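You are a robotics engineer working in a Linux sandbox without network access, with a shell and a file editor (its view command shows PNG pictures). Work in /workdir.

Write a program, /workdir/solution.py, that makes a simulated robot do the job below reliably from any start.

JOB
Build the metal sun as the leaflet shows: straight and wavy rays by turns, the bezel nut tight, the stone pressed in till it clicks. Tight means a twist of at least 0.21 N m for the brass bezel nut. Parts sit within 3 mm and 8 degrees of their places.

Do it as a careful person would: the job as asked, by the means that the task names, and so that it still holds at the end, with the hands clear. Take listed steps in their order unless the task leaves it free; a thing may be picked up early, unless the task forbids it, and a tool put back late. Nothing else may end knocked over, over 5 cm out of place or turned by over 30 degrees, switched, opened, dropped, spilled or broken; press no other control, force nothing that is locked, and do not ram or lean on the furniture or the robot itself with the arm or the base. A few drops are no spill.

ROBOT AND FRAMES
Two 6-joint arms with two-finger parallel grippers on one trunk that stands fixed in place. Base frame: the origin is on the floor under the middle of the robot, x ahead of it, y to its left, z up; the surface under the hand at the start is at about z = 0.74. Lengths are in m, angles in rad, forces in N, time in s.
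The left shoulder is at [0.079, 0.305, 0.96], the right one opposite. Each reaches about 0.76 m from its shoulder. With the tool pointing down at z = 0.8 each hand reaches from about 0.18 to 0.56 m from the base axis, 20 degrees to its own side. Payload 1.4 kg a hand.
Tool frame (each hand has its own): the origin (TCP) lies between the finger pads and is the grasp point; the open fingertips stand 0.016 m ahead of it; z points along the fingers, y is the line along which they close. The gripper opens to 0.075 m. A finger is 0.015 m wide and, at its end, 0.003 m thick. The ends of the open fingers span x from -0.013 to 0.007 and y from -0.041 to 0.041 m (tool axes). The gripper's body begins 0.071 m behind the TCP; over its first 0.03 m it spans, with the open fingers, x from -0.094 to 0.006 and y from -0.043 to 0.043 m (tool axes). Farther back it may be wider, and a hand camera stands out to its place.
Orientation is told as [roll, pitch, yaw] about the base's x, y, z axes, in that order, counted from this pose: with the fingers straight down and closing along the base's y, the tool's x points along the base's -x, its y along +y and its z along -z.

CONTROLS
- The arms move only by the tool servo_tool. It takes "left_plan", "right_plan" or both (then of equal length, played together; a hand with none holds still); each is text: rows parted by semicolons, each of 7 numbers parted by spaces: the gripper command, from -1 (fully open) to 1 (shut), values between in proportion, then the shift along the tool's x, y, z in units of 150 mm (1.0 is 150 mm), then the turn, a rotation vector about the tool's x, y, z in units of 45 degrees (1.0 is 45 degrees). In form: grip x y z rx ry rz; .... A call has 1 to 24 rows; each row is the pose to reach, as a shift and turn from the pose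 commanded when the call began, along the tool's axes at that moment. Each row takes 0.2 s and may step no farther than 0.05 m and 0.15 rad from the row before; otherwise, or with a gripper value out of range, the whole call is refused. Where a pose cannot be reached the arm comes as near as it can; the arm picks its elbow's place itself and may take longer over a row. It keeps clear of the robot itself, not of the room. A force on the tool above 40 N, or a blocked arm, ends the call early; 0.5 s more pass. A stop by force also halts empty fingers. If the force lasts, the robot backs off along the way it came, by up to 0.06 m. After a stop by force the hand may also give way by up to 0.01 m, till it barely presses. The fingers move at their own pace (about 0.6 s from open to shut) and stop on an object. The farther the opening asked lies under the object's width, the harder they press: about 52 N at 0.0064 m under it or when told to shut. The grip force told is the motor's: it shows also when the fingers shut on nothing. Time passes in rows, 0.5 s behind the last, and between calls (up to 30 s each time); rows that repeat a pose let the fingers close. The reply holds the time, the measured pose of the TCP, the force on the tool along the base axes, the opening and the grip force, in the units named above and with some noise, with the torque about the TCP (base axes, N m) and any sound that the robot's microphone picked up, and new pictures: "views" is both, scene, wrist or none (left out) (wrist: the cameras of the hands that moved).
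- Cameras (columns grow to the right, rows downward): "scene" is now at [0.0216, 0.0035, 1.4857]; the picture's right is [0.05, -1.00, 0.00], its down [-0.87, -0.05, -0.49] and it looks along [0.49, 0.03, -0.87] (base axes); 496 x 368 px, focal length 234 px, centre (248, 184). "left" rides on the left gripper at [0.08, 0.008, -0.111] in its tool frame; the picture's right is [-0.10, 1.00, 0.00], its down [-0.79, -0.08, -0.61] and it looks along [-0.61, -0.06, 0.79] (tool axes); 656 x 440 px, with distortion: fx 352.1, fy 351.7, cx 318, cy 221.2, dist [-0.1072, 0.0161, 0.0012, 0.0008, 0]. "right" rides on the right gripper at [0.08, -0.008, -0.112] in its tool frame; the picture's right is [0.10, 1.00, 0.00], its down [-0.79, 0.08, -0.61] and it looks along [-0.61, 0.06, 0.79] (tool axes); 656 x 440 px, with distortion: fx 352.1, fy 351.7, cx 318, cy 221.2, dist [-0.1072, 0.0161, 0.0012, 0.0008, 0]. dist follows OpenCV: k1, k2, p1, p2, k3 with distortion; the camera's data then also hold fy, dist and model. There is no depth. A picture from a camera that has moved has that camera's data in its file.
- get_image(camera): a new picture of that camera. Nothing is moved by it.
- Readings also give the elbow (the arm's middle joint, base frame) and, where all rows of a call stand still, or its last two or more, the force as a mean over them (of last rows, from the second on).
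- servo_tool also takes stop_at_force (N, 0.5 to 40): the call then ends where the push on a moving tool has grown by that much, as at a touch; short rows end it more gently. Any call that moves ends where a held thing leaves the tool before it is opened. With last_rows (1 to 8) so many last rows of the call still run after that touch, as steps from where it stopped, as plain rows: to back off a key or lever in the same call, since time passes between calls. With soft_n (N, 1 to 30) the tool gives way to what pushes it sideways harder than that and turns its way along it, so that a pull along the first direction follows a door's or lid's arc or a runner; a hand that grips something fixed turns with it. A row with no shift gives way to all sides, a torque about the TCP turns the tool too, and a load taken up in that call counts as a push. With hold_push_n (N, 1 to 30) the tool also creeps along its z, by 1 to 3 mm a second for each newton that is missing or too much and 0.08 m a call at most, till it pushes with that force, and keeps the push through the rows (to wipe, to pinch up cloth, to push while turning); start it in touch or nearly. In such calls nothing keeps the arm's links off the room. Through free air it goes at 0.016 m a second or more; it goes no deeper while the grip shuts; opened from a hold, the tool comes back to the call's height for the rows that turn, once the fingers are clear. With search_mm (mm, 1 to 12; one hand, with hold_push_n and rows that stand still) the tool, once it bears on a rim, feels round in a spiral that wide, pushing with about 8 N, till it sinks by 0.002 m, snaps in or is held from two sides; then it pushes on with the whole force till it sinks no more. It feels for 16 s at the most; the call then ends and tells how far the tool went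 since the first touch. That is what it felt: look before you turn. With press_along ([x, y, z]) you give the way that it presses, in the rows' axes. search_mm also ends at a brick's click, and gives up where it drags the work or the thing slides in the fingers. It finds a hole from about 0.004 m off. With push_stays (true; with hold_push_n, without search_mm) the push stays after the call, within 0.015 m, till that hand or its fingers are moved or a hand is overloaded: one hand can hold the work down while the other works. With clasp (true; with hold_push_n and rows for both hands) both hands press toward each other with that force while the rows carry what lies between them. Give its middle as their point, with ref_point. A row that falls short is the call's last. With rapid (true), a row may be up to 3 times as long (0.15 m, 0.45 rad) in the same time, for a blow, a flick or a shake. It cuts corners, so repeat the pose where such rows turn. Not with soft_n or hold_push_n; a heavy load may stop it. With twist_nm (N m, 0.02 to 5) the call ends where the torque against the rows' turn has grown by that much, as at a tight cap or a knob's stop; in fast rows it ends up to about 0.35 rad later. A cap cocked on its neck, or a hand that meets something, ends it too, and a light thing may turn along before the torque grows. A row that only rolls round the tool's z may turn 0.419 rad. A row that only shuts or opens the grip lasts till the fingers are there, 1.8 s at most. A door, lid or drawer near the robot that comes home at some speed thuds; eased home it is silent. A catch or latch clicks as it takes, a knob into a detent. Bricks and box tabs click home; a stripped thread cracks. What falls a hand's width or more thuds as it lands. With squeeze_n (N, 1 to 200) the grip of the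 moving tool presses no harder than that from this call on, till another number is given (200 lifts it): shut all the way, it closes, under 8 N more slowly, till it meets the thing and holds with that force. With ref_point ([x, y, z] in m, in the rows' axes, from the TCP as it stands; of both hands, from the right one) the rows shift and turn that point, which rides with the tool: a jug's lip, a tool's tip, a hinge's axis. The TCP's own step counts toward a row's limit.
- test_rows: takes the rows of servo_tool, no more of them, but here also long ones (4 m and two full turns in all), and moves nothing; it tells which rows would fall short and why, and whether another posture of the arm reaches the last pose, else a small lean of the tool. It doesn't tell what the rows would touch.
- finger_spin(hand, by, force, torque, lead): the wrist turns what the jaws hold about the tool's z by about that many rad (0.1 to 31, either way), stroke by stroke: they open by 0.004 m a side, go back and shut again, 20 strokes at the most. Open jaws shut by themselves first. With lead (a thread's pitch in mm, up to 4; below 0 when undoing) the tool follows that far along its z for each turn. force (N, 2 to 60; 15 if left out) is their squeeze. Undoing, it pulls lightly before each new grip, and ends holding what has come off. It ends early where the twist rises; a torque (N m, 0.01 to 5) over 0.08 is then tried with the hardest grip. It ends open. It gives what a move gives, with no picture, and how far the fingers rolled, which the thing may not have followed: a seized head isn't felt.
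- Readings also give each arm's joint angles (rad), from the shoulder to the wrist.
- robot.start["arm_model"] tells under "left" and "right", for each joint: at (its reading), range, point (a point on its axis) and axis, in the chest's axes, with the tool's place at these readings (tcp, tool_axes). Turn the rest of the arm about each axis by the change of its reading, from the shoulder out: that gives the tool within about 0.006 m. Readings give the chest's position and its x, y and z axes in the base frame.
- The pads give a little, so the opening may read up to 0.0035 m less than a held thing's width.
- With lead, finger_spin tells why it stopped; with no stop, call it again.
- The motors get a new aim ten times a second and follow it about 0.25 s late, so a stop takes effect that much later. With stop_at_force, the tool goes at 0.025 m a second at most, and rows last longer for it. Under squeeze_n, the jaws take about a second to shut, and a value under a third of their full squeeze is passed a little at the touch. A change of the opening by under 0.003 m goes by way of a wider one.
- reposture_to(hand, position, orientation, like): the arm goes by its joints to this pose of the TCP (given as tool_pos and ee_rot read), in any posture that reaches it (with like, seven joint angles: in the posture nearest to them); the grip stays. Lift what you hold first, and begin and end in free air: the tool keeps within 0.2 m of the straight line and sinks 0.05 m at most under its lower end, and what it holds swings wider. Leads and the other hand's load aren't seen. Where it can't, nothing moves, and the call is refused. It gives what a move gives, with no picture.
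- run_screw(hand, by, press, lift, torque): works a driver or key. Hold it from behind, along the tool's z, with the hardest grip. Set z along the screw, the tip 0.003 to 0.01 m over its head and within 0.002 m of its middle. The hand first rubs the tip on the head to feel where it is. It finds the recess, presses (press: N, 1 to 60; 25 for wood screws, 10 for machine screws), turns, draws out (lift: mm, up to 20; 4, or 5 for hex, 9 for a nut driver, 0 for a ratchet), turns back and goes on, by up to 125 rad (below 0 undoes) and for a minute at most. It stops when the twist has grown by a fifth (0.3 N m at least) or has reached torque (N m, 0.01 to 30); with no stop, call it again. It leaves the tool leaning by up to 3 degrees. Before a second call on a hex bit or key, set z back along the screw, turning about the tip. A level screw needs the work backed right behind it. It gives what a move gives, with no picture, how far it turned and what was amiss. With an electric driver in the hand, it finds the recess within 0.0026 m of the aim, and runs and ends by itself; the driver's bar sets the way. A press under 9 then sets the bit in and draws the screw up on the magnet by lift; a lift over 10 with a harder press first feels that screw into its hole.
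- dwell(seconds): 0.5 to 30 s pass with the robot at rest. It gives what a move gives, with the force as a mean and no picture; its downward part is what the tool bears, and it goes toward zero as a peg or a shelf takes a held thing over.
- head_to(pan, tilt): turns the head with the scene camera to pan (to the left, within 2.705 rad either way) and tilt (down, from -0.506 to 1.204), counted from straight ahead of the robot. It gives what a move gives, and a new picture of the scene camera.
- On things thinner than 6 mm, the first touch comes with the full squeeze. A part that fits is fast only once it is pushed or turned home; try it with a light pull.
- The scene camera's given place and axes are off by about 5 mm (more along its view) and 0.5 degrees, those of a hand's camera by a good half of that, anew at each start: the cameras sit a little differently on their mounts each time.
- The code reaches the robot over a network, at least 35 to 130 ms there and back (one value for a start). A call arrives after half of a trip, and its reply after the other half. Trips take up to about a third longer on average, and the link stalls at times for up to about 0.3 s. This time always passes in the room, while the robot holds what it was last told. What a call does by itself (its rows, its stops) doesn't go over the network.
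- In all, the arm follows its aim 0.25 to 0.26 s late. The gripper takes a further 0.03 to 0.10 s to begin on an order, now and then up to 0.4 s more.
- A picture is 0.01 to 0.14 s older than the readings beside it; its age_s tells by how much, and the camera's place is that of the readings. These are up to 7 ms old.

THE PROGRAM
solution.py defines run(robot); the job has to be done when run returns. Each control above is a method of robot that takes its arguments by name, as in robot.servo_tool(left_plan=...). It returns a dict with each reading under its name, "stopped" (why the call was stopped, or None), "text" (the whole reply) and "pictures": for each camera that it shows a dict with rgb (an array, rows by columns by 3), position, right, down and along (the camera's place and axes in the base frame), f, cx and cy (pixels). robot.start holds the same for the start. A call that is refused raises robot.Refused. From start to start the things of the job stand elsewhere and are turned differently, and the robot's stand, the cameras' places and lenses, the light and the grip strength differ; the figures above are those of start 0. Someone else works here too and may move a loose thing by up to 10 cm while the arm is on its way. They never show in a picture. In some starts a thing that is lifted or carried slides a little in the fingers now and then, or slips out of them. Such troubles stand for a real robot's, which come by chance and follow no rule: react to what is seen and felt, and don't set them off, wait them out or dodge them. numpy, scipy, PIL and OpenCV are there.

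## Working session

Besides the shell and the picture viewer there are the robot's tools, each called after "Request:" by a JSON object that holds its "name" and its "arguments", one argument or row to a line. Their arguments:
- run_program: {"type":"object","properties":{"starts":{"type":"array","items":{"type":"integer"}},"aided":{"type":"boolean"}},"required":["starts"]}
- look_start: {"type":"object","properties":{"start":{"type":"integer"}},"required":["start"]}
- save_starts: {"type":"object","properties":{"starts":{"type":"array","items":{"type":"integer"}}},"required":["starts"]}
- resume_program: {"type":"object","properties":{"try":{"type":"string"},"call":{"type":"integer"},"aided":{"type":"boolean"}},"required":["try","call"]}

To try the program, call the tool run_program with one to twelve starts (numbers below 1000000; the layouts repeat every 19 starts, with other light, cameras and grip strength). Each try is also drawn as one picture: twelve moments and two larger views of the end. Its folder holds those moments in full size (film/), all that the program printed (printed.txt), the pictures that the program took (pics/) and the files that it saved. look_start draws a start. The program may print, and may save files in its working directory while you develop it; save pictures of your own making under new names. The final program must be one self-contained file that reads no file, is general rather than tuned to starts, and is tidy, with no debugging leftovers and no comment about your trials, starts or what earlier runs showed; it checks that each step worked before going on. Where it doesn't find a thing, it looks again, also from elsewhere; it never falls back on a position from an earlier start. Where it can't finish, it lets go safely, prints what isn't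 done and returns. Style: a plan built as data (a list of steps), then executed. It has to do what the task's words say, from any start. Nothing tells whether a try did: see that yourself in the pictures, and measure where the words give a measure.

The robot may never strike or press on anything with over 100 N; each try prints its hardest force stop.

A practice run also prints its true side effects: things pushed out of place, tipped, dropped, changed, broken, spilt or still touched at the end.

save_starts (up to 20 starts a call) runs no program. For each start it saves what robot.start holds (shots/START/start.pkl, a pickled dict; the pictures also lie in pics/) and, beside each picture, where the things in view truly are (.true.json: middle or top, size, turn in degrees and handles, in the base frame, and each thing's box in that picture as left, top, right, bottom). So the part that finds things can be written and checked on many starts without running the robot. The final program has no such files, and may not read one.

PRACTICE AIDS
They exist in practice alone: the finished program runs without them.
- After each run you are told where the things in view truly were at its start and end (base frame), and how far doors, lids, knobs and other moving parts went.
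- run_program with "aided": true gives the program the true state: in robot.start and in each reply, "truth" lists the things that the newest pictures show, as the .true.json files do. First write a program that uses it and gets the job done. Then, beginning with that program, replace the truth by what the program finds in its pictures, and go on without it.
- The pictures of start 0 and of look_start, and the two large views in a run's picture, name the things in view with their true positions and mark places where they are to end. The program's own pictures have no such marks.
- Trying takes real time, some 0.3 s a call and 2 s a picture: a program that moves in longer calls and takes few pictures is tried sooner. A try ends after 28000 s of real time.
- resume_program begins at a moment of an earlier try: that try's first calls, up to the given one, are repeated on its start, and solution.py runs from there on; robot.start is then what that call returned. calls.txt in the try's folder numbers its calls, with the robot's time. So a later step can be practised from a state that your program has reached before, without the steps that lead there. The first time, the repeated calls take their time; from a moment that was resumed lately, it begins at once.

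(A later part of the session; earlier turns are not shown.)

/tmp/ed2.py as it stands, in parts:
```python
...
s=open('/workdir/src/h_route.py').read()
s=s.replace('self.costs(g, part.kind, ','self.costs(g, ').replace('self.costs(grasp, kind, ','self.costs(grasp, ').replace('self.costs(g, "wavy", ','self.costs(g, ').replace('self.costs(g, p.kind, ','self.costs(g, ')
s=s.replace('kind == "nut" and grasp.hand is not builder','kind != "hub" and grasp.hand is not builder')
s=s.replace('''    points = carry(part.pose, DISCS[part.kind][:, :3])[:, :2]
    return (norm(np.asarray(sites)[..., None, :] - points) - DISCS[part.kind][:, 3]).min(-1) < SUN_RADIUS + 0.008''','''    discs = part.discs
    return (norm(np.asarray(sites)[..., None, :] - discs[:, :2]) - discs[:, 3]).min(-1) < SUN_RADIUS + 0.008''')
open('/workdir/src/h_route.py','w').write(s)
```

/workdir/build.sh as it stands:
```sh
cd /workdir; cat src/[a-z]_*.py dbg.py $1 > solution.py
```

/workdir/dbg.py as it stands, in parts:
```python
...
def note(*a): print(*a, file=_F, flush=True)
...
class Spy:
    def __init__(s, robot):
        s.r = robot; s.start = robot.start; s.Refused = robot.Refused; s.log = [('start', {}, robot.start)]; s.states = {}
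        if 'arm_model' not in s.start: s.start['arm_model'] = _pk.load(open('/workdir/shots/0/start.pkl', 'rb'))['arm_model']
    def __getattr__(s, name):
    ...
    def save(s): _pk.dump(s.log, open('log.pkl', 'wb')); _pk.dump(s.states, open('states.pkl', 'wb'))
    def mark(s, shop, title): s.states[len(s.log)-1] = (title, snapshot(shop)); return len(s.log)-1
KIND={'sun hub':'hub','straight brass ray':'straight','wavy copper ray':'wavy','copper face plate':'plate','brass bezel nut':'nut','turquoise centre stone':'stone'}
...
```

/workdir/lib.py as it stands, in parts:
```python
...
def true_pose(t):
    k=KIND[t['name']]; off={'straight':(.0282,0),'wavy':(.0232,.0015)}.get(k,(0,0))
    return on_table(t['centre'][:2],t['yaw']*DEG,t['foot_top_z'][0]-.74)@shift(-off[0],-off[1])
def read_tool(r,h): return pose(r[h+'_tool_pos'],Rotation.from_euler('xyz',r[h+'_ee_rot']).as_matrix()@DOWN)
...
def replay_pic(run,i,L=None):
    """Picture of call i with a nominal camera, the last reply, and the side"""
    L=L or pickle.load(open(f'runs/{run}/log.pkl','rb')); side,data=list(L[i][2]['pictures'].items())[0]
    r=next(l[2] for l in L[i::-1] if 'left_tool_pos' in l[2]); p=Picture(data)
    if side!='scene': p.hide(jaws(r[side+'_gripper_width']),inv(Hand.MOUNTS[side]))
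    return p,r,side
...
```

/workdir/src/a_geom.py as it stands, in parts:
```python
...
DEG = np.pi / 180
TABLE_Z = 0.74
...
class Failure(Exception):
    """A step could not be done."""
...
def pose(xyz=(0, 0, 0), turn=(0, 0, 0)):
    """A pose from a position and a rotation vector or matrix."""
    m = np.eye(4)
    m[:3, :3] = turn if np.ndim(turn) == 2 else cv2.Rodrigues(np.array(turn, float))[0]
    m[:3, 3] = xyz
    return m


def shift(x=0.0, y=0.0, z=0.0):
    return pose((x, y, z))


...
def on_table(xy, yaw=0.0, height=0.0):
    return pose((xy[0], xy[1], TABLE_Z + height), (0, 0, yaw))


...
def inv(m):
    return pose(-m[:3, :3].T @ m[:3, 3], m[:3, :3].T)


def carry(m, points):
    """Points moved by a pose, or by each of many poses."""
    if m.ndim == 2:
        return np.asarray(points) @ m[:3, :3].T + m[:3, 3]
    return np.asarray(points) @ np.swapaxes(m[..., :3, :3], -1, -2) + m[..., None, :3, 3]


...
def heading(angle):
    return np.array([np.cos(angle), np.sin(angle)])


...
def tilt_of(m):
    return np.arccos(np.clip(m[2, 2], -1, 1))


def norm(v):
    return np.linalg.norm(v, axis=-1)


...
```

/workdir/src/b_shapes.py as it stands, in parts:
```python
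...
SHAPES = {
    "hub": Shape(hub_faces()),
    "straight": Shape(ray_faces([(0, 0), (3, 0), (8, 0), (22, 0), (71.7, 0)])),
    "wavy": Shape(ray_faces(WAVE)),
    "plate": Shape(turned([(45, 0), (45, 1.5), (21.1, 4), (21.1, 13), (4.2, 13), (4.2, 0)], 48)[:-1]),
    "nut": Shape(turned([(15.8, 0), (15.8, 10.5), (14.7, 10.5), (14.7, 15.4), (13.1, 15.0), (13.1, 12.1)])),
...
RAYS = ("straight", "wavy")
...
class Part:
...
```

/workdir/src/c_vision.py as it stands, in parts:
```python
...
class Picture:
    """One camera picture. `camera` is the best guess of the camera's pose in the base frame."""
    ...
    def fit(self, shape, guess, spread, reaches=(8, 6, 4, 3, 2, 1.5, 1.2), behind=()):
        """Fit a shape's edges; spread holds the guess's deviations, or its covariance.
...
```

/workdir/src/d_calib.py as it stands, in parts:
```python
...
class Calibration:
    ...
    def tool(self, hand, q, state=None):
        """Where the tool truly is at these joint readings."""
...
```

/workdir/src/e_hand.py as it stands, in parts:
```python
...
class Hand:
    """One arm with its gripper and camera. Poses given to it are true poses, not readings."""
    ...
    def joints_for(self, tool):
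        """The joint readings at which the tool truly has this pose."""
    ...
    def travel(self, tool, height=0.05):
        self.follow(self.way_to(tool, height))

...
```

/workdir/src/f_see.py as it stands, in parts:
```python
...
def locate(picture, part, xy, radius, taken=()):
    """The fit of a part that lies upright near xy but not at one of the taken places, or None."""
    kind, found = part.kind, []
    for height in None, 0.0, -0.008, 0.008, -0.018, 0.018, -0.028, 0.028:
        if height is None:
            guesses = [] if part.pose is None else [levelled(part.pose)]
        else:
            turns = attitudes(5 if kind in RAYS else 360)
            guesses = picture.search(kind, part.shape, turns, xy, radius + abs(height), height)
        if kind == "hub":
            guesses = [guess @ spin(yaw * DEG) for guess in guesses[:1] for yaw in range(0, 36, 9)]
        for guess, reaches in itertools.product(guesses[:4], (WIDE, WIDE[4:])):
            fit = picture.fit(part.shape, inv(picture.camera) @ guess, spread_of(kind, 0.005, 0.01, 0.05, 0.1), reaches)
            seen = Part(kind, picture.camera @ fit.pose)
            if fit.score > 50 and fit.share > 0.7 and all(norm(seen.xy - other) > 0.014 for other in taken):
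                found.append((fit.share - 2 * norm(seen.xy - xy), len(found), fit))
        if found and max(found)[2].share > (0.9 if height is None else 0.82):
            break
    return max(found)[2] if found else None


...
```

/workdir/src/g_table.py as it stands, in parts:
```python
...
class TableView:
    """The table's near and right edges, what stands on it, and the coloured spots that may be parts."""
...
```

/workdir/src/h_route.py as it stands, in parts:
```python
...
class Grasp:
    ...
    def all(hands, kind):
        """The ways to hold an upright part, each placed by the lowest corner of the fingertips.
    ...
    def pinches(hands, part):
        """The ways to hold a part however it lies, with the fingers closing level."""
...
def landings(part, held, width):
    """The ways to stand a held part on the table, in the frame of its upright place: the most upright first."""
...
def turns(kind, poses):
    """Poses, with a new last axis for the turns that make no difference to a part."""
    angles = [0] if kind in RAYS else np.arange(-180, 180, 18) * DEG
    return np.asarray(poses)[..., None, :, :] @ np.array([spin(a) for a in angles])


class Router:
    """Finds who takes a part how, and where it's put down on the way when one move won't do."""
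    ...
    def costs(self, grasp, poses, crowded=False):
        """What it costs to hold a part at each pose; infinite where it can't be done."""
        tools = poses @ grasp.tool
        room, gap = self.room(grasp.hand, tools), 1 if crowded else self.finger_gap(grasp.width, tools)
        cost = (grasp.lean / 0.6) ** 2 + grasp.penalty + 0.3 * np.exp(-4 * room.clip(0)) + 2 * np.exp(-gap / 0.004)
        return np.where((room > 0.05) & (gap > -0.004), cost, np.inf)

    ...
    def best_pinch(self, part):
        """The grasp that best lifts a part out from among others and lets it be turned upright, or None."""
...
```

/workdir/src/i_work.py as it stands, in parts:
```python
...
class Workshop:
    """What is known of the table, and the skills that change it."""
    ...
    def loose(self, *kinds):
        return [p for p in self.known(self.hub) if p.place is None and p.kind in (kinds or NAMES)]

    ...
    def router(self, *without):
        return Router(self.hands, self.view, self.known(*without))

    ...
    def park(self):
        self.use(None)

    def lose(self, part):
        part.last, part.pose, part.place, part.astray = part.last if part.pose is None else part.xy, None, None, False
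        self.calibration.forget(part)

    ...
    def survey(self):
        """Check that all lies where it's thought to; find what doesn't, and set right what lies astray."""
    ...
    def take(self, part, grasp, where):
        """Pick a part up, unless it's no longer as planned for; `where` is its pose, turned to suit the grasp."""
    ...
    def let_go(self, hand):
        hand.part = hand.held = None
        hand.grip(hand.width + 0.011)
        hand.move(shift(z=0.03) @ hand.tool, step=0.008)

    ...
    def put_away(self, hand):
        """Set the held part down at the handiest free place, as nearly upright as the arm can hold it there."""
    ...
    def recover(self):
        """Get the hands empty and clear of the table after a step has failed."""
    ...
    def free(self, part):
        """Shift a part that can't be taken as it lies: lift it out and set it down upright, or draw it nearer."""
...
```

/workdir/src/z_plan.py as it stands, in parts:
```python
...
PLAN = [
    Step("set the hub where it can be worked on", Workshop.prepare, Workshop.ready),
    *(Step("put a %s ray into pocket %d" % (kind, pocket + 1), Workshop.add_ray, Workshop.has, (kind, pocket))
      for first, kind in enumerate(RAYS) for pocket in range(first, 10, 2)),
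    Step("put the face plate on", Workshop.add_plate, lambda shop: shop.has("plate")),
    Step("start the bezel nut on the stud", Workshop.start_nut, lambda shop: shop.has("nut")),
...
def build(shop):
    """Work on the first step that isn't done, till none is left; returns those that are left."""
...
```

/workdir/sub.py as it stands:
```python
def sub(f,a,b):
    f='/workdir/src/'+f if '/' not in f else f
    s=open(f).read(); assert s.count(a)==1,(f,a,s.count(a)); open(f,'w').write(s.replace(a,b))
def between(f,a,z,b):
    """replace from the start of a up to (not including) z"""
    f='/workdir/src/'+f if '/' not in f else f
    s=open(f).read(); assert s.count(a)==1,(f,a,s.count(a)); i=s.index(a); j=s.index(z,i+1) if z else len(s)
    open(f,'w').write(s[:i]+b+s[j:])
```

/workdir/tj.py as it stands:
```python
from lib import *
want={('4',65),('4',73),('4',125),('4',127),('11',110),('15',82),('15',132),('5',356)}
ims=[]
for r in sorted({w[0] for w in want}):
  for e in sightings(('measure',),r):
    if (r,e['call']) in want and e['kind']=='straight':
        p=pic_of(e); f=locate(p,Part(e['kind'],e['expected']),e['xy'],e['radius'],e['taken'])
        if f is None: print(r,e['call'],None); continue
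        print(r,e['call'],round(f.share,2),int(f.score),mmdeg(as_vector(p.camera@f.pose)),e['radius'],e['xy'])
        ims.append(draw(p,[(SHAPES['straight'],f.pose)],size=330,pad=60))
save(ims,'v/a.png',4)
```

View /workdir/v/a.png

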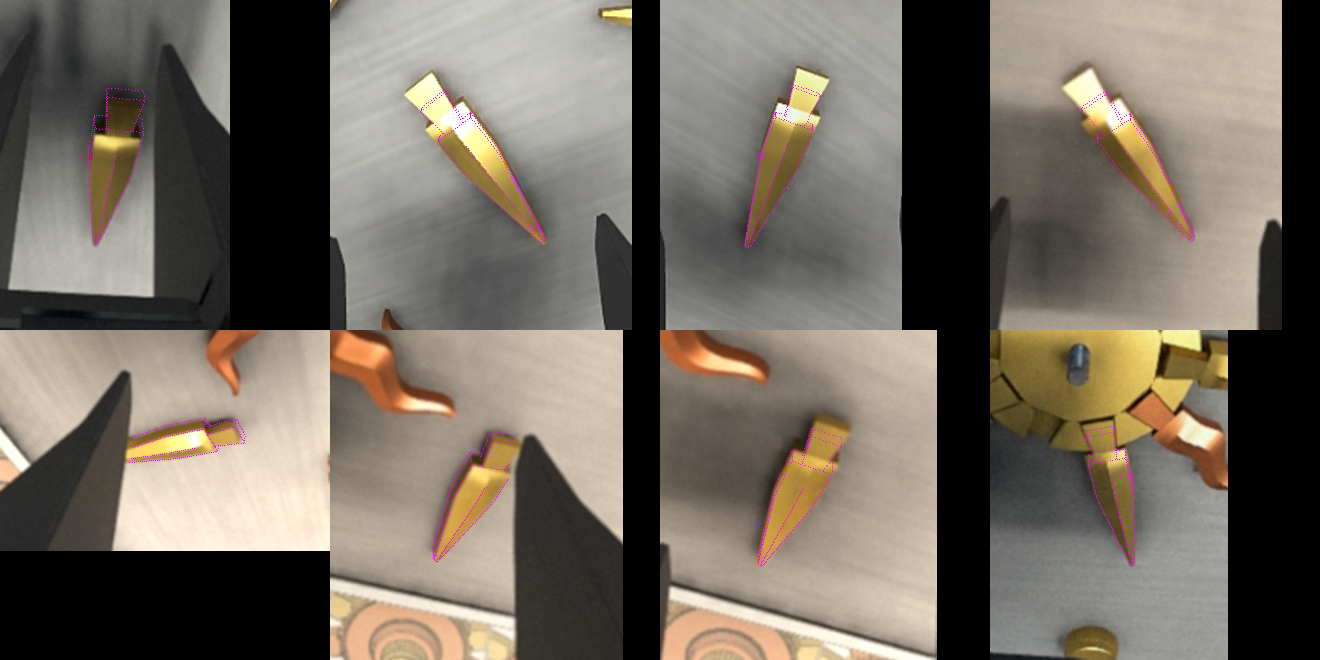

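```bash
cd /workdir && cat > /tmp/ed.py <<'E'
from sub import *
sub('f_see.py','''            seen = Part(kind, picture.camera @ fit.pose)
            if fit.score > 50 and fit.share > 0.7 and all(norm(seen.xy - other) > 0.014 for other in taken):
                found.append((fit.share - 2 * norm(seen.xy - xy), len(found), fit))
''','''            seen, eye = Part(kind, picture.camera @ fit.pose), picture.camera[:3, 3]
            grounded = eye[:2] + (seen.xy - eye[:2]) * (eye[2] - TABLE_Z) / (eye[2] - seen.pose[2, 3])
            vacant = all(min(norm(seen.xy - other), norm(grounded - other)) > 0.016 for other in taken)
            if fit.score > 50 and fit.share > 0.7 and vacant:
                found.append((fit.share - 2 * norm(seen.xy - xy), len(found), fit))
''')
E
PYTHONPATH=/workdir:$PYTHONPATH python /tmp/ed.py; python tj.py
cat > tk.py <<'E'
# offline check of landings / pinches
from lib import *
import time
S=pickle.load(open('shots/0/start.pkl','rb'))
class R: start=S
shop=Workshop(R); shop.view=TableView(Picture(S['pictures']['scene']),np.zeros(2)); shop.site=on_table((.4,-.3))
def lying(kind,xy,yaw,tilt):
    m=on_table(xy,yaw*DEG)@pose(turn=(tilt*DEG,0,0)); return shift(z=TABLE_Z-carry(m,SHAPES[kind].corners)[:,2].min())@m
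for kind,tilt in (('straight',162),('wavy',170),('straight',90),('nut',180),('nut',90),('stone',170),('hub',12),('plate',10)):
  for xy,yaw in (((.4,.25),0),((.4,.25),180),((.55,.1),70),((.45,0),-100)):
    p=Part(kind,lying(kind,xy,yaw,tilt),astray=True); t=time.time()
    r=Router(shop.hands,shop.view,[Part('hub',on_table((.4,-.3)))]); g=r.best_pinch(p)
    if g is None: print(kind,tilt,xy,yaw,None); continue
    L=landings(p,inv(g.tool),g.width); t1=time.time()-t
    h=g.hand; h.part=p; h.held=inv(g.tool); h.width=g.width; h.q=h.joints_for(p.pose@g.tool)
    shop.put_down=lambda hand,where,tool: print('   ->',round(tilt_of(where)/DEG),(where[:3,3]*1e3).round(),'q',hand.joints_for(tool).round(2),'tip z',round(carry(tool,[0,0,.016])[2]*1e3-740))
    Hand.note=staticmethod(lambda *a:None)
    print(kind,tilt,xy,yaw,g.hand.side,round(g.lean/DEG),g.penalty,round(g.width*1e3,1),round(tilt_of(L[0])/DEG),round(t1,1),end='')
    t=time.time(); shop.put_away(h); 
print(time.time()-t)
E
python tk.py
```

```text
11 110 0.7 182 [310.9 129.5 749.7  -1.8   0.3  82.4] 0.04 [0.319 0.095]
15 82 None
15 132 None
4 65 None
4 73 None
4 125 None
4 127 None
5 356 0.72 234 [ 413.6 -266.8  745.1    6.4    6.1   88.1] 0.13292144021958477 [ 0.408 -0.301]
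straight 162 (0.4, 0.25) 0 left 44 0.0 19.4 77 0.4   -> 77 [417. 187. 810.] q [-0.15  0.98  1.7   0.82  0.57  1.14] tip z 50
straight 162 (0.4, 0.25) 180 left -20 0.0 19.4 87 0.4   -> 87 [423. 286. 790.] q [ 0.43  0.63  2.54 -0.86  2.5  -0.25] tip z 37
straight 162 (0.55, 0.1) 70 right 44 0.0 19.4 77 0.1   -> 77 [492. 125. 810.] q [0.5  1.42 0.74 0.61 0.57 2.  ] tip z 50
straight 162 (0.45, 0) -100 left -38 0.0 19.4 75 0.9   -> 75 [434. -59. 791.] q [ 0.56  0.84  1.99 -0.59  0.72 -1.42] tip z 38
wavy 170 (0.4, 0.25) 0 left 44 0.0 20.8 81 0.6   -> 81 [433. 189. 801.] q [-0.15  0.94  1.77  0.6   0.62  1.36] tip z 37
wavy 170 (0.4, 0.25) 180 left 44 0.0 20.8 86 0.6   -> 86 [381. 248. 755.] q [-0.34  0.88  1.9   0.76  0.77  1.05] tip z 30
wavy 170 (0.55, 0.1) 70 right 44 0.0 20.8 81 0.1   -> 81 [533.  43. 801.] q [ 0.92  1.44  0.69  0.79  2.51 -1.84] tip z 37
wavy 170 (0.45, 0) -100 left 44 0.0 20.8 81 1.1   -> 81 [482.  15. 801.] q [ 0.93  1.11  1.38  0.51  2.52 -1.74] tip z 37
straight 90 (0.4, 0.25) 0 left 0 0.0 10.5 45 0.6   -> 45 [433. 236. 766.] q [-0.28  0.79  2.07 -0.04  0.7   0.87] tip z 21
straight 90 (0.4, 0.25) 180 left 0 0.0 10.5 45 0.6   -> 45 [386. 260. 746.] q [ 0.46  0.61  2.72 -0.86  2.08 -1.27] tip z 10
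straight 90 (0.55, 0.1) 70 right 44 0.0 10.5 45 0.1   -> 45 [556. 110. 779.] q [ 0.83  1.17  1.12  0.09  1.76 -1.46] tip z 31
straight 90 (0.45, 0) -100 right 0 0.0 10.5 45 1.1   -> 45 [445. -19. 747.] q [ 0.41  0.82  2.15 -0.61  1.12  1.55] tip z 13
nut 180 (0.4, 0.25) 0 left -38 0.0 31.6 95 1.7   -> 95 [409. 257. 760.] q [-0.29  0.67  2.29 -0.27  0.59 -0.09] tip z 16
nut 180 (0.4, 0.25) 180 left -38 0.0 31.6 95 1.2   -> 95 [409. 257. 760.] q [-0.29  0.67  2.29 -0.27  0.59 -0.09] tip z 16
nut 180 (0.55, 0.1) 70 left -38 0.0 31.6 95 0.6   -> 95 [549.  96. 760.] q [ 0.59  0.9   1.93 -0.66  2.03 -0.67] tip z 16
nut 180 (0.45, 0) -100 right -38 0.0 31.6 95 1.4   -> 95 [448.   4. 760.] q [ 0.41  0.86  1.98 -0.58  0.91  0.49] tip z 16
nut 90 (0.4, 0.25) 0 left -38 0.0 31.6 7 0.3   -> 7 [403. 240. 742.] q [-0.1   0.55  2.24  0.15  0.81 -1.27] tip z 5
nut 90 (0.4, 0.25) 180 left -38 0.0 31.6 7 0.3   -> 7 [403. 260. 742.] q [0.39 0.53 2.27 0.11 2.33 1.24] tip z 5
nut 90 (0.55, 0.1) 70 left 20 0.0 31.6 60 0.1   -> 60 [551. 100. 754.] q [ 0.47  0.81  1.82 -0.3   1.93  0.32] tip z 17
nut 90 (0.45, 0) -100 left 44 0.0 31.6 6 0.2   -> 6 [443.   0. 742.] q [ 0.98  1.14  1.25  0.77  2.27 -1.52] tip z 4
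stone 170 (0.4, 0.25) 0 left -38 0.0 26.4 85 1.0   -> 85 [415. 241. 757.] q [ 0.57  0.68  2.34 -0.45  2.51 -0.06] tip z 14
stone 170 (0.4, 0.25) 180 left -38 0.0 26.4 85 1.1   -> 85 [415. 261. 757.] q [ 0.51  0.67  2.4  -0.56  2.47 -0.13] tip z 14
stone 170 (0.55, 0.1) 70 left -38 0.0 26.9 92 0.5   -> 92 [546.  99. 758.] q [ 0.61  0.92  1.86 -0.56  2.16 -0.56] tip z 14
stone 170 (0.45, 0) -100 right -38 0.0 26.4 85 1.4   -> 85 [452.   7. 757.] q [ 0.41  0.89  1.91 -0.51  0.87  0.44] tip z 14
hub 12 (0.4, 0.25) 0 left 0 0.0 7.8 0 1.1   -> 0 [403. 240. 740.] q [0.17 0.54 2.03 0.36 1.61 0.17] tip z 13
hub 12 (0.4, 0.25) 180 left 0 0.0 7.8 0 1.5   -> 0 [403. 260. 740.] q [ 0.17  0.55  2.02  0.39  1.67 -0.05] tip z 13
hub 12 (0.55, 0.1) 70 left 0 0.0 7.8 0 0.9   -> 0 [543. 100. 740.] q [ 0.52  1.11  1.01  0.88  1.73 -1.27] tip z 13
hub 12 (0.45, 0) -100 left 0 0.0 7.8 0 2.3   -> 0 [443.   0. 740.] q [0.58 0.92 1.35 0.66 1.56 1.  ] tip z 13
plate 10 (0.4, 0.25) 0 left 0 0.0 42.2 0 1.7   -> 0 [403. 240. 740.] q [-0.02  0.67  1.91  0.57  1.4   1.02] tip z 6
plate 10 (0.4, 0.25) 180 left 0 0.0 42.2 0 1.5   -> 0 [403. 260. 740.] q [ 0.18  0.57  2.02  0.38  1.6  -0.35] tip z 6
plate 10 (0.55, 0.1) 70 left 0 0.0 42.2 0 0.5   -> 0 [543. 100. 740.] q [ 0.52  1.15  0.95  0.92  1.7  -1.27] tip z 6
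plate 10 (0.45, 0) -100 left 0 0.0 42.2 0 1.6   -> 0 [443.   0. 740.] q [0.59 0.92 1.37 0.68 1.62 1.32] tip z 6
0.2438802719116211
```

```bash
cd /workdir
cat > x9.py <<'E'
def all_truth(robot,shop):
    r=robot.head_to(pan=0.0,tilt=1.05)
    for t in r.get('truth',[]):
        k=KIND.get(t['name'])
        if k and (t['tilt']>3 or t['foot_top_z'][0]>.7425): note('   TRUE',k,t['centre'],t['yaw'],'tilt',t['tilt'],t['foot_top_z'])
def grab(shop,part):
    for _ in range(5):
        r=shop.router(part); G=Grasp.all(shop.hands,part.kind); here=turns(part.kind,part.pose)
        C=np.array([r.costs(g,here)+(0 if g.hand is shop.builder else .6) for g in G]); i,j=np.unravel_index(C.argmin(),C.shape)
        if np.isinf(C.min()): shop.free(part); continue
        if shop.take(part,G[i],here[j]): return G[i].hand
    raise Failure('grab')
def drop_at(shop,hand,xy,h,rng):
    part=hand.part; r=shop.router(part); g=Grasp(hand,inv(hand.held),hand.width)
    W=np.array([on_table(xy,y*DEG,h)@shift(-.02*(part.kind in RAYS)) for y in range(0,360,15)]); c=r.costs(g,W,True)+rng.random(len(W))
    if np.isinf(c.min()): raise Failure('drop')
    hand.travel(W[c.argmin()]@g.tool,.05); finish_drop(shop,hand)
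def finish_drop(shop,hand):
    part=hand.part; part.pose=hand.tool@hand.held; shop.let_go(hand); shop.lose(part)
def flip(shop,part,rng,side=False):
    r=shop.router(part); best=[]
    for g in Grasp.pinches(shop.hands,part):
        if np.isfinite(r.costs(g,part.pose)): best.append((max(map(tilt_of,landings(part,inv(g.tool),g.width)))-.1*g.penalty,len(best),g))
    if not best: raise Failure('flip')
    g=max(best)[2]; part.astray=True
    if not shop.take(part,g,part.pose): part.astray=False; raise Failure('flip take')
    global landings
    old=landings; landings=lambda *a: old(*a)[::-1]
    try: shop.put_away(g.hand)
    finally: landings=old
def scenario(shop,name,rng):
    near=lambda k: min(shop.loose(*k),key=lambda p:norm(p.xy-shop.hub.xy)+.2*rng.random())
    if name=='ray on hub': drop_at(shop,grab(shop,near(RAYS)),shop.hub.xy+heading(rng.random()*6.3)*rng.uniform(.02,.07),.032,rng)
    if name=='ray on ray':
        a=near(RAYS); b=min((p for p in shop.loose() if p is not a),key=lambda p:norm(p.xy-a.xy)); drop_at(shop,grab(shop,a),b.xy+rng.normal(size=2)*.006,.024,rng)
    if name=='flip ray': flip(shop,near(RAYS),rng)
    if name in('flip nut','flip stone'):
        p=near([name[5:]]); flip(shop,p,rng)
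    if name in('nut on sun','stone on sun','plate on sun'): drop_at(shop,grab(shop,near([name.split()[0]])),shop.hub.xy+heading(rng.random()*6.3)*rng.uniform(.01,.06),.034,rng)
    if name=='hub on ray':
        b=near(RAYS); drop_at(shop,grab(shop,shop.hub),b.xy+heading(rng.random()*6.3)*.025,.02,rng)
def run(robot):
    robot=Spy(robot); shop=Workshop(robot); rng=np.random.default_rng(int(abs(robot.start['left_tool_pos'][0])*1e4))
    def steps(n):
        global PLAN
        old=PLAN; PLAN=old[:n]
        try: note('LEFT',[s.title for s in build(shop)])
        finally: PLAN=old
    def fault(name):
        note('===== FAULT',name,robot.mark(shop,name))
        try: scenario(shop,name,rng)
        except Failure as e: note('SCENARIO FAILED',e)
        for k in range(3):
            try:
                shop.recover(); shop.park(); all_truth(robot,shop); note('===== recover',robot.mark(shop,name)); shop.survey(); note('RECOVERED',name,k); break
            except Failure as e: note('TROUBLE',e)
        else: note('GAVE UP',name); return False
        shop.park(); all_truth(robot,shop); return True
    try:
        steps(1)
        if rng.random()<.5 and not fault('hub on ray'): return
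        steps(4)
        names=['ray on hub','ray on ray','flip ray','flip nut','flip stone','nut on sun','stone on sun','plate on sun','ray on hub','flip ray']
        for i in rng.permutation(len(names))[:6]:
            if not fault(names[i]): return
        steps(5)
    finally: robot.save()
E
sh build.sh x9.py
```

```text
(no output)
```

Request:
{"name": "run_program", "arguments": {
  "starts": [0,3,5,8,13,14],
  "aided": true
}}

```text
start 0: the program crashed; ended at 0 s after 0 calls; force stops 0; side effects: none; picture: runs/019_start0/film.png
truly, at the start (base frame, m): sun hub middle [0.376, -0.014, 0.754], turned -94.0 degrees; straight brass ray middle [0.403, 0.302, 0.745], turned 90.0 degrees; wavy copper ray middle [0.457, -0.265, 0.745], turned -83.0 degrees; straight brass ray middle [0.385, -0.243, 0.745], turned -91.0 degrees; wavy copper ray middle [0.41, 0.126, 0.745], turned -173.0 degrees; straight brass ray middle [0.57, -0.011, 0.745], turned -114.0 degrees; wavy copper ray middle [0.306, -0.234, 0.745], turned -67.0 degrees; straight brass ray middle [0.61, -0.128, 0.745], turned -112.0 degrees; wavy copper ray middle [0.585, 0.107, 0.745], turned 6.0 degrees; straight brass ray middle [0.454, -0.023, 0.745], turned -88.0 degrees; wavy copper ray middle [0.379, -0.143, 0.745], turned 29.0 degrees; copper face plate middle [0.467, 0.47, 0.747], turned 27.0 degrees; brass bezel nut middle [0.447, -0.344, 0.748], turned -73.0 degrees; turquoise centre stone middle [0.395, -0.454, 0.748], turned 55.0 degrees; polish tin middle [0.42, 0.675, 0.748], turned -98.0 degrees
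truly, at the end (base frame, m): sun hub middle [0.376, -0.014, 0.754], turned -94.0 degrees; straight brass ray middle [0.403, 0.302, 0.745], turned 90.0 degrees; wavy copper ray middle [0.457, -0.265, 0.745], turned -83.0 degrees; straight brass ray middle [0.385, -0.243, 0.745], turned -91.0 degrees; wavy copper ray middle [0.41, 0.126, 0.745], turned -173.0 degrees; straight brass ray middle [0.57, -0.011, 0.745], turned -114.0 degrees; wavy copper ray middle [0.306, -0.234, 0.745], turned -67.0 degrees; straight brass ray middle [0.61, -0.128, 0.745], turned -112.0 degrees; wavy copper ray middle [0.585, 0.107, 0.745], turned 6.0 degrees; straight brass ray middle [0.454, -0.023, 0.745], turned -88.0 degrees; wavy copper ray middle [0.379, -0.143, 0.745], turned 29.0 degrees; copper face plate middle [0.467, 0.47, 0.747], turned 27.0 degrees; brass bezel nut middle [0.447, -0.344, 0.748], turned -73.0 degrees; turquoise centre stone middle [0.395, -0.454, 0.748], turned 55.0 degrees; polish tin middle [0.42, 0.675, 0.748], turned -98.0 degrees
Traceback (most recent call last):
  File "solution.py", line 1984
    global landings
    ^^^^^^^^^^^^^^^
SyntaxError: name 'landings' is used prior to global declaration

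start 3: the program crashed; ended at 0 s after 0 calls; force stops 0; side effects: none; picture: runs/019_start3/film.png
truly, at the start (base frame, m): sun hub middle [0.475, 0.182, 0.754], turned -80.0 degrees; straight brass ray middle [0.354, 0.332, 0.745], turned 97.0 degrees; wavy copper ray middle [0.549, -0.134, 0.745], turned -10.0 degrees; straight brass ray middle [0.354, 0.007, 0.745], turned 66.0 degrees; wavy copper ray middle [0.474, 0.381, 0.745], turned 88.0 degrees; straight brass ray middle [0.593, 0.361, 0.745], turned -153.0 degrees; wavy copper ray middle [0.434, -0.089, 0.745], turned 18.0 degrees; straight brass ray middle [0.564, -0.022, 0.745], turned 157.0 degrees; wavy copper ray middle [0.626, 0.217, 0.745], turned 77.0 degrees; straight brass ray middle [0.485, 0.273, 0.745], turned 17.0 degrees; wavy copper ray middle [0.595, 0.075, 0.745], turned -27.0 degrees; copper face plate middle [0.472, 0.504, 0.747], turned -42.0 degrees; brass bezel nut middle [0.419, -0.157, 0.748], turned 159.0 degrees; turquoise centre stone middle [0.447, -0.24, 0.748], turned -113.0 degrees
truly, at the end (base frame, m): sun hub middle [0.475, 0.182, 0.754], turned -80.0 degrees; straight brass ray middle [0.354, 0.332, 0.745], turned 97.0 degrees; wavy copper ray middle [0.549, -0.134, 0.745], turned -10.0 degrees; straight brass ray middle [0.354, 0.007, 0.745], turned 66.0 degrees; wavy copper ray middle [0.474, 0.381, 0.745], turned 88.0 degrees; straight brass ray middle [0.593, 0.361, 0.745], turned -153.0 degrees; wavy copper ray middle [0.434, -0.089, 0.745], turned 18.0 degrees; straight brass ray middle [0.564, -0.022, 0.745], turned 157.0 degrees; wavy copper ray middle [0.626, 0.217, 0.745], turned 77.0 degrees; straight brass ray middle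 [0.485, 0.273, 0.745], turned 17.0 degrees; wavy copper ray middle [0.595, 0.075, 0.745], turned -27.0 degrees; copper face plate middle [0.472, 0.504, 0.747], turned -42.0 degrees; brass bezel nut middle [0.419, -0.157, 0.748], turned 159.0 degrees; turquoise centre stone middle [0.447, -0.24, 0.748], turned -113.0 degrees
Traceback (most recent call last):
  File "solution.py", line 1984
    global landings
    ^^^^^^^^^^^^^^^
SyntaxError: name 'landings' is used prior to global declaration

start 5: the program crashed; ended at 0 s after 0 calls; force stops 0; side effects: none; picture: runs/019_start5/film.png
truly, at the start (base frame, m): sun hub middle [0.591, 0.013, 0.754], turned -148.0 degrees; straight brass ray middle [0.419, 0.306, 0.745], turned 99.0 degrees; wavy copper ray middle [0.565, -0.117, 0.745], turned -105.0 degrees; straight brass ray middle [0.352, -0.128, 0.745], turned -109.0 degrees; wavy copper ray middle [0.406, 0.144, 0.745], turned 11.0 degrees; straight brass ray middle [0.539, 0.296, 0.745], turned 97.0 degrees; wavy copper ray middle [0.432, -0.036, 0.745], turned 18.0 degrees; straight brass ray middle [0.617, -0.181, 0.745], turned 83.0 degrees; wavy copper ray middle [0.646, 0.267, 0.745], turned 178.0 degrees; straight brass ray middle [0.449, 0.043, 0.745], turned -20.0 degrees; wavy copper ray middle [0.423, -0.135, 0.745], turned -85.0 degrees; copper face plate middle [0.493, 0.493, 0.747], turned 2.0 degrees; brass bezel nut middle [0.611, -0.292, 0.748], turned -17.0 degrees; turquoise centre stone middle [0.488, -0.186, 0.748], turned 118.0 degrees
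truly, at the end (base frame, m): sun hub middle [0.591, 0.013, 0.754], turned -148.0 degrees; straight brass ray middle [0.419, 0.306, 0.745], turned 99.0 degrees; wavy copper ray middle [0.565, -0.117, 0.745], turned -105.0 degrees; straight brass ray middle [0.352, -0.128, 0.745], turned -109.0 degrees; wavy copper ray middle [0.406, 0.144, 0.745], turned 11.0 degrees; straight brass ray middle [0.539, 0.296, 0.745], turned 97.0 degrees; wavy copper ray middle [0.432, -0.036, 0.745], turned 18.0 degrees; straight brass ray middle [0.617, -0.181, 0.745], turned 83.0 degrees; wavy copper ray middle [0.646, 0.267, 0.745], turned 178.0 degrees; straight brass ray middle [0.449, 0.043, 0.745], turned -20.0 degrees; wavy copper ray middle [0.423, -0.135, 0.745], turned -85.0 degrees; copper face plate middle [0.493, 0.493, 0.747], turned 2.0 degrees; brass bezel nut middle [0.611, -0.292, 0.748], turned -17.0 degrees; turquoise centre stone middle [0.488, -0.186, 0.748], turned 118.0 degrees
Traceback (most recent call last):
  File "solution.py", line 1984
    global landings
    ^^^^^^^^^^^^^^^
SyntaxError: name 'landings' is used prior to global declaration

start 8: the program crashed; ended at 0 s after 0 calls; force stops 0; side effects: none; picture: runs/019_start8/film.png
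truly, at the start (base frame, m): sun hub middle [0.419, 0.101, 0.754], turned -171.0 degrees; straight brass ray middle [0.377, 0.363, 0.745], turned -16.0 degrees; wavy copper ray middle [0.61, -0.097, 0.745], turned -72.0 degrees; straight brass ray middle [0.427, -0.032, 0.745], turned 89.0 degrees; wavy copper ray middle [0.427, 0.261, 0.745], turned -66.0 degrees; straight brass ray middle [0.532, 0.37, 0.745], turned 87.0 degrees; wavy copper ray middle [0.313, -0.133, 0.745], turned -112.0 degrees; straight brass ray middle [0.585, 0.034, 0.745], turned -33.0 degrees; wavy copper ray middle [0.56, 0.212, 0.745], turned -151.0 degrees; straight brass ray middle [0.472, 0.409, 0.745], turned -83.0 degrees; wavy copper ray middle [0.514, 0.051, 0.745], turned -88.0 degrees; copper face plate middle [0.724, 0.453, 0.747], turned -142.0 degrees; brass bezel nut middle [0.384, -0.118, 0.748], turned -2.0 degrees; turquoise centre stone middle [0.439, -0.287, 0.748], turned -143.0 degrees; polish tin middle [0.47, 0.825, 0.748], turned -98.0 degrees
truly, at the end (base frame, m): sun hub middle [0.419, 0.101, 0.754], turned -171.0 degrees; straight brass ray middle [0.377, 0.363, 0.745], turned -16.0 degrees; wavy copper ray middle [0.61, -0.097, 0.745], turned -72.0 degrees; straight brass ray middle [0.427, -0.032, 0.745], turned 89.0 degrees; wavy copper ray middle [0.427, 0.261, 0.745], turned -66.0 degrees; straight brass ray middle [0.532, 0.37, 0.745], turned 87.0 degrees; wavy copper ray middle [0.313, -0.133, 0.745], turned -112.0 degrees; straight brass ray middle [0.585, 0.034, 0.745], turned -33.0 degrees; wavy copper ray middle [0.56, 0.212, 0.745], turned -151.0 degrees; straight brass ray middle [0.472, 0.409, 0.745], turned -83.0 degrees; wavy copper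 ray middle [0.514, 0.051, 0.745], turned -88.0 degrees; copper face plate middle [0.724, 0.453, 0.747], turned -142.0 degrees; brass bezel nut middle [0.384, -0.118, 0.748], turned -2.0 degrees; turquoise centre stone middle [0.439, -0.287, 0.748], turned -143.0 degrees; polish tin middle [0.47, 0.825, 0.748], turned -98.0 degrees
Traceback (most recent call last):
  File "solution.py", line 1984
    global landings
    ^^^^^^^^^^^^^^^
SyntaxError: name 'landings' is used prior to global declaration

start 13: the program crashed; ended at 0 s after 0 calls; force stops 0; side effects: none; picture: runs/019_start13/film.png
truly, at the start (base frame, m): sun hub middle [0.621, -0.13, 0.754], turned -89.0 degrees; straight brass ray middle [0.47, -0.061, 0.745], turned -30.0 degrees; wavy copper ray middle [0.593, -0.256, 0.745], turned -90.0 degrees; straight brass ray middle [0.508, -0.155, 0.745], turned 103.0 degrees; wavy copper ray middle [0.521, 0.175, 0.745], turned -68.0 degrees; straight brass ray middle [0.598, 0.172, 0.745], turned 74.0 degrees; wavy copper ray middle [0.364, -0.19, 0.745], turned 19.0 degrees; straight brass ray middle [0.707, -0.237, 0.745], turned -73.0 degrees; wavy copper ray middle [0.591, 0.026, 0.745], turned -59.0 degrees; straight brass ray middle [0.478, 0.04, 0.745], turned 20.0 degrees; wavy copper ray middle [0.531, -0.307, 0.745], turned -119.0 degrees; copper face plate middle [0.406, 0.176, 0.747], turned -101.0 degrees; brass bezel nut middle [0.457, -0.402, 0.748], turned 39.0 degrees; polish tin middle [0.52, 0.625, 0.748], turned -98.0 degrees
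truly, at the end (base frame, m): sun hub middle [0.621, -0.13, 0.754], turned -89.0 degrees; straight brass ray middle [0.47, -0.061, 0.745], turned -30.0 degrees; wavy copper ray middle [0.593, -0.256, 0.745], turned -90.0 degrees; straight brass ray middle [0.508, -0.155, 0.745], turned 103.0 degrees; wavy copper ray middle [0.521, 0.175, 0.745], turned -68.0 degrees; straight brass ray middle [0.598, 0.172, 0.745], turned 74.0 degrees; wavy copper ray middle [0.364, -0.19, 0.745], turned 19.0 degrees; straight brass ray middle [0.707, -0.237, 0.745], turned -73.0 degrees; wavy copper ray middle [0.591, 0.026, 0.745], turned -59.0 degrees; straight brass ray middle [0.478, 0.04, 0.745], turned 20.0 degrees; wavy copper ray middle [0.531, -0.307, 0.745], turned -119.0 degrees; copper face plate middle [0.406, 0.176, 0.747], turned -101.0 degrees; brass bezel nut middle [0.457, -0.402, 0.748], turned 39.0 degrees; polish tin middle [0.52, 0.625, 0.748], turned -98.0 degrees
Traceback (most recent call last):
  File "solution.py", line 1984
    global landings
    ^^^^^^^^^^^^^^^
SyntaxError: name 'landings' is used prior to global declaration

start 14: the program crashed; ended at 0 s after 0 calls; force stops 0; side effects: none; picture: runs/019_start14/film.png
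truly, at the start (base frame, m): sun hub middle [0.551, 0.164, 0.754], turned -120.0 degrees; straight brass ray middle [0.436, 0.437, 0.745], turned 16.0 degrees; wavy copper ray middle [0.644, -0.068, 0.745], turned -105.0 degrees; straight brass ray middle [0.431, -0.026, 0.745], turned 161.0 degrees; wavy copper ray middle [0.441, 0.344, 0.745], turned 115.0 degrees; straight brass ray middle [0.647, 0.43, 0.745], turned -121.0 degrees; wavy copper ray middle [0.424, 0.113, 0.745], turned -138.0 degrees; straight brass ray middle [0.632, 0.037, 0.745], turned 105.0 degrees; wavy copper ray middle [0.688, 0.207, 0.745], turned 92.0 degrees; straight brass ray middle [0.556, 0.332, 0.745], turned 47.0 degrees; wavy copper ray middle [0.456, 0.039, 0.745], turned -165.0 degrees; copper face plate middle [0.533, 0.577, 0.747], turned 60.0 degrees; brass bezel nut middle [0.422, -0.206, 0.748], turned -135.0 degrees; turquoise centre stone middle [0.691, -0.191, 0.748], turned -125.0 degrees
truly, at the end (base frame, m): sun hub middle [0.551, 0.164, 0.754], turned -120.0 degrees; straight brass ray middle [0.436, 0.437, 0.745], turned 16.0 degrees; wavy copper ray middle [0.644, -0.068, 0.745], turned -105.0 degrees; straight brass ray middle [0.431, -0.026, 0.745], turned 161.0 degrees; wavy copper ray middle [0.441, 0.344, 0.745], turned 115.0 degrees; straight brass ray middle [0.647, 0.43, 0.745], turned -121.0 degrees; wavy copper ray middle [0.424, 0.113, 0.745], turned -138.0 degrees; straight brass ray middle [0.632, 0.037, 0.745], turned 105.0 degrees; wavy copper ray middle [0.688, 0.207, 0.745], turned 92.0 degrees; straight brass ray middle [0.556, 0.332, 0.745], turned 47.0 degrees; wavy copper ray middle [0.456, 0.039, 0.745], turned -165.0 degrees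; copper face plate middle [0.533, 0.577, 0.747], turned 60.0 degrees; brass bezel nut middle [0.422, -0.206, 0.748], turned -135.0 degrees; turquoise centre stone middle [0.691, -0.191, 0.748], turned -125.0 degrees
Traceback (most recent call last):
  File "solution.py", line 1984
    global landings
    ^^^^^^^^^^^^^^^
SyntaxError: name 'landings' is used prior to global declaration
```

```bash
cd /workdir && cat > lint.py <<'E'
import ast,builtins,sys,dis,types
src=open(sys.argv[1]).read(); code=compile(src,sys.argv[1],'exec'); ns={'__name__':'x'}
import os; os.chdir('/tmp'); sys.modules['x']=types.ModuleType('x'); ns=sys.modules['x'].__dict__; exec(code,ns)
def walk(c):
    for i in dis.get_instructions(c):
        if i.opname=='LOAD_GLOBAL' and i.argval not in ns and not hasattr(builtins,i.argval): print('UNDEFINED',i.argval,c.co_name)
    for k in c.co_consts:
        if isinstance(k,types.CodeType): walk(k)
walk(code)
t=ast.parse(src); attrs={n.attr for n in ast.walk(t) if isinstance(n,ast.Attribute)}; names={n.id for n in ast.walk(t) if isinstance(n,ast.Name) and isinstance(n.ctx,ast.Load)}
defs={n.name for n in ast.walk(t) if isinstance(n,(ast.FunctionDef,ast.ClassDef))}|{n.attr for n in ast.walk(t) if isinstance(n,ast.Attribute) and isinstance(n.ctx,ast.Store)}|{n.id for n in ast.walk(t) if isinstance(n,ast.Name) and isinstance(n.ctx,ast.Store)}
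for n in ast.walk(t):
    if isinstance(n,ast.Attribute) and isinstance(n.value,ast.Name) and n.value.id in('self','hand','shop','router','part','picture','grasp') and n.attr not in defs and not n.attr.startswith('__'): print('ATTR?',n.value.id,n.attr,n.lineno)
if len(sys.argv)>2: print('unused',sorted(d for d in defs if d not in attrs|names and not d.startswith('_')))
E
echo 'cd /workdir; cat src/[a-z]_*.py dbg.py $1 > solution.py; python lint.py /workdir/solution.py' > build.sh
python - <<'E'
s=open('/workdir/x9.py').read()
s=s.replace("    global landings\n","").replace("def flip(shop,part,rng,side=False):\n","def flip(shop,part,rng,side=False):\n    global landings\n")
open('/workdir/x9.py','w').write(s)
E
sh build.sh x9.py
```

```text
(no output)
```

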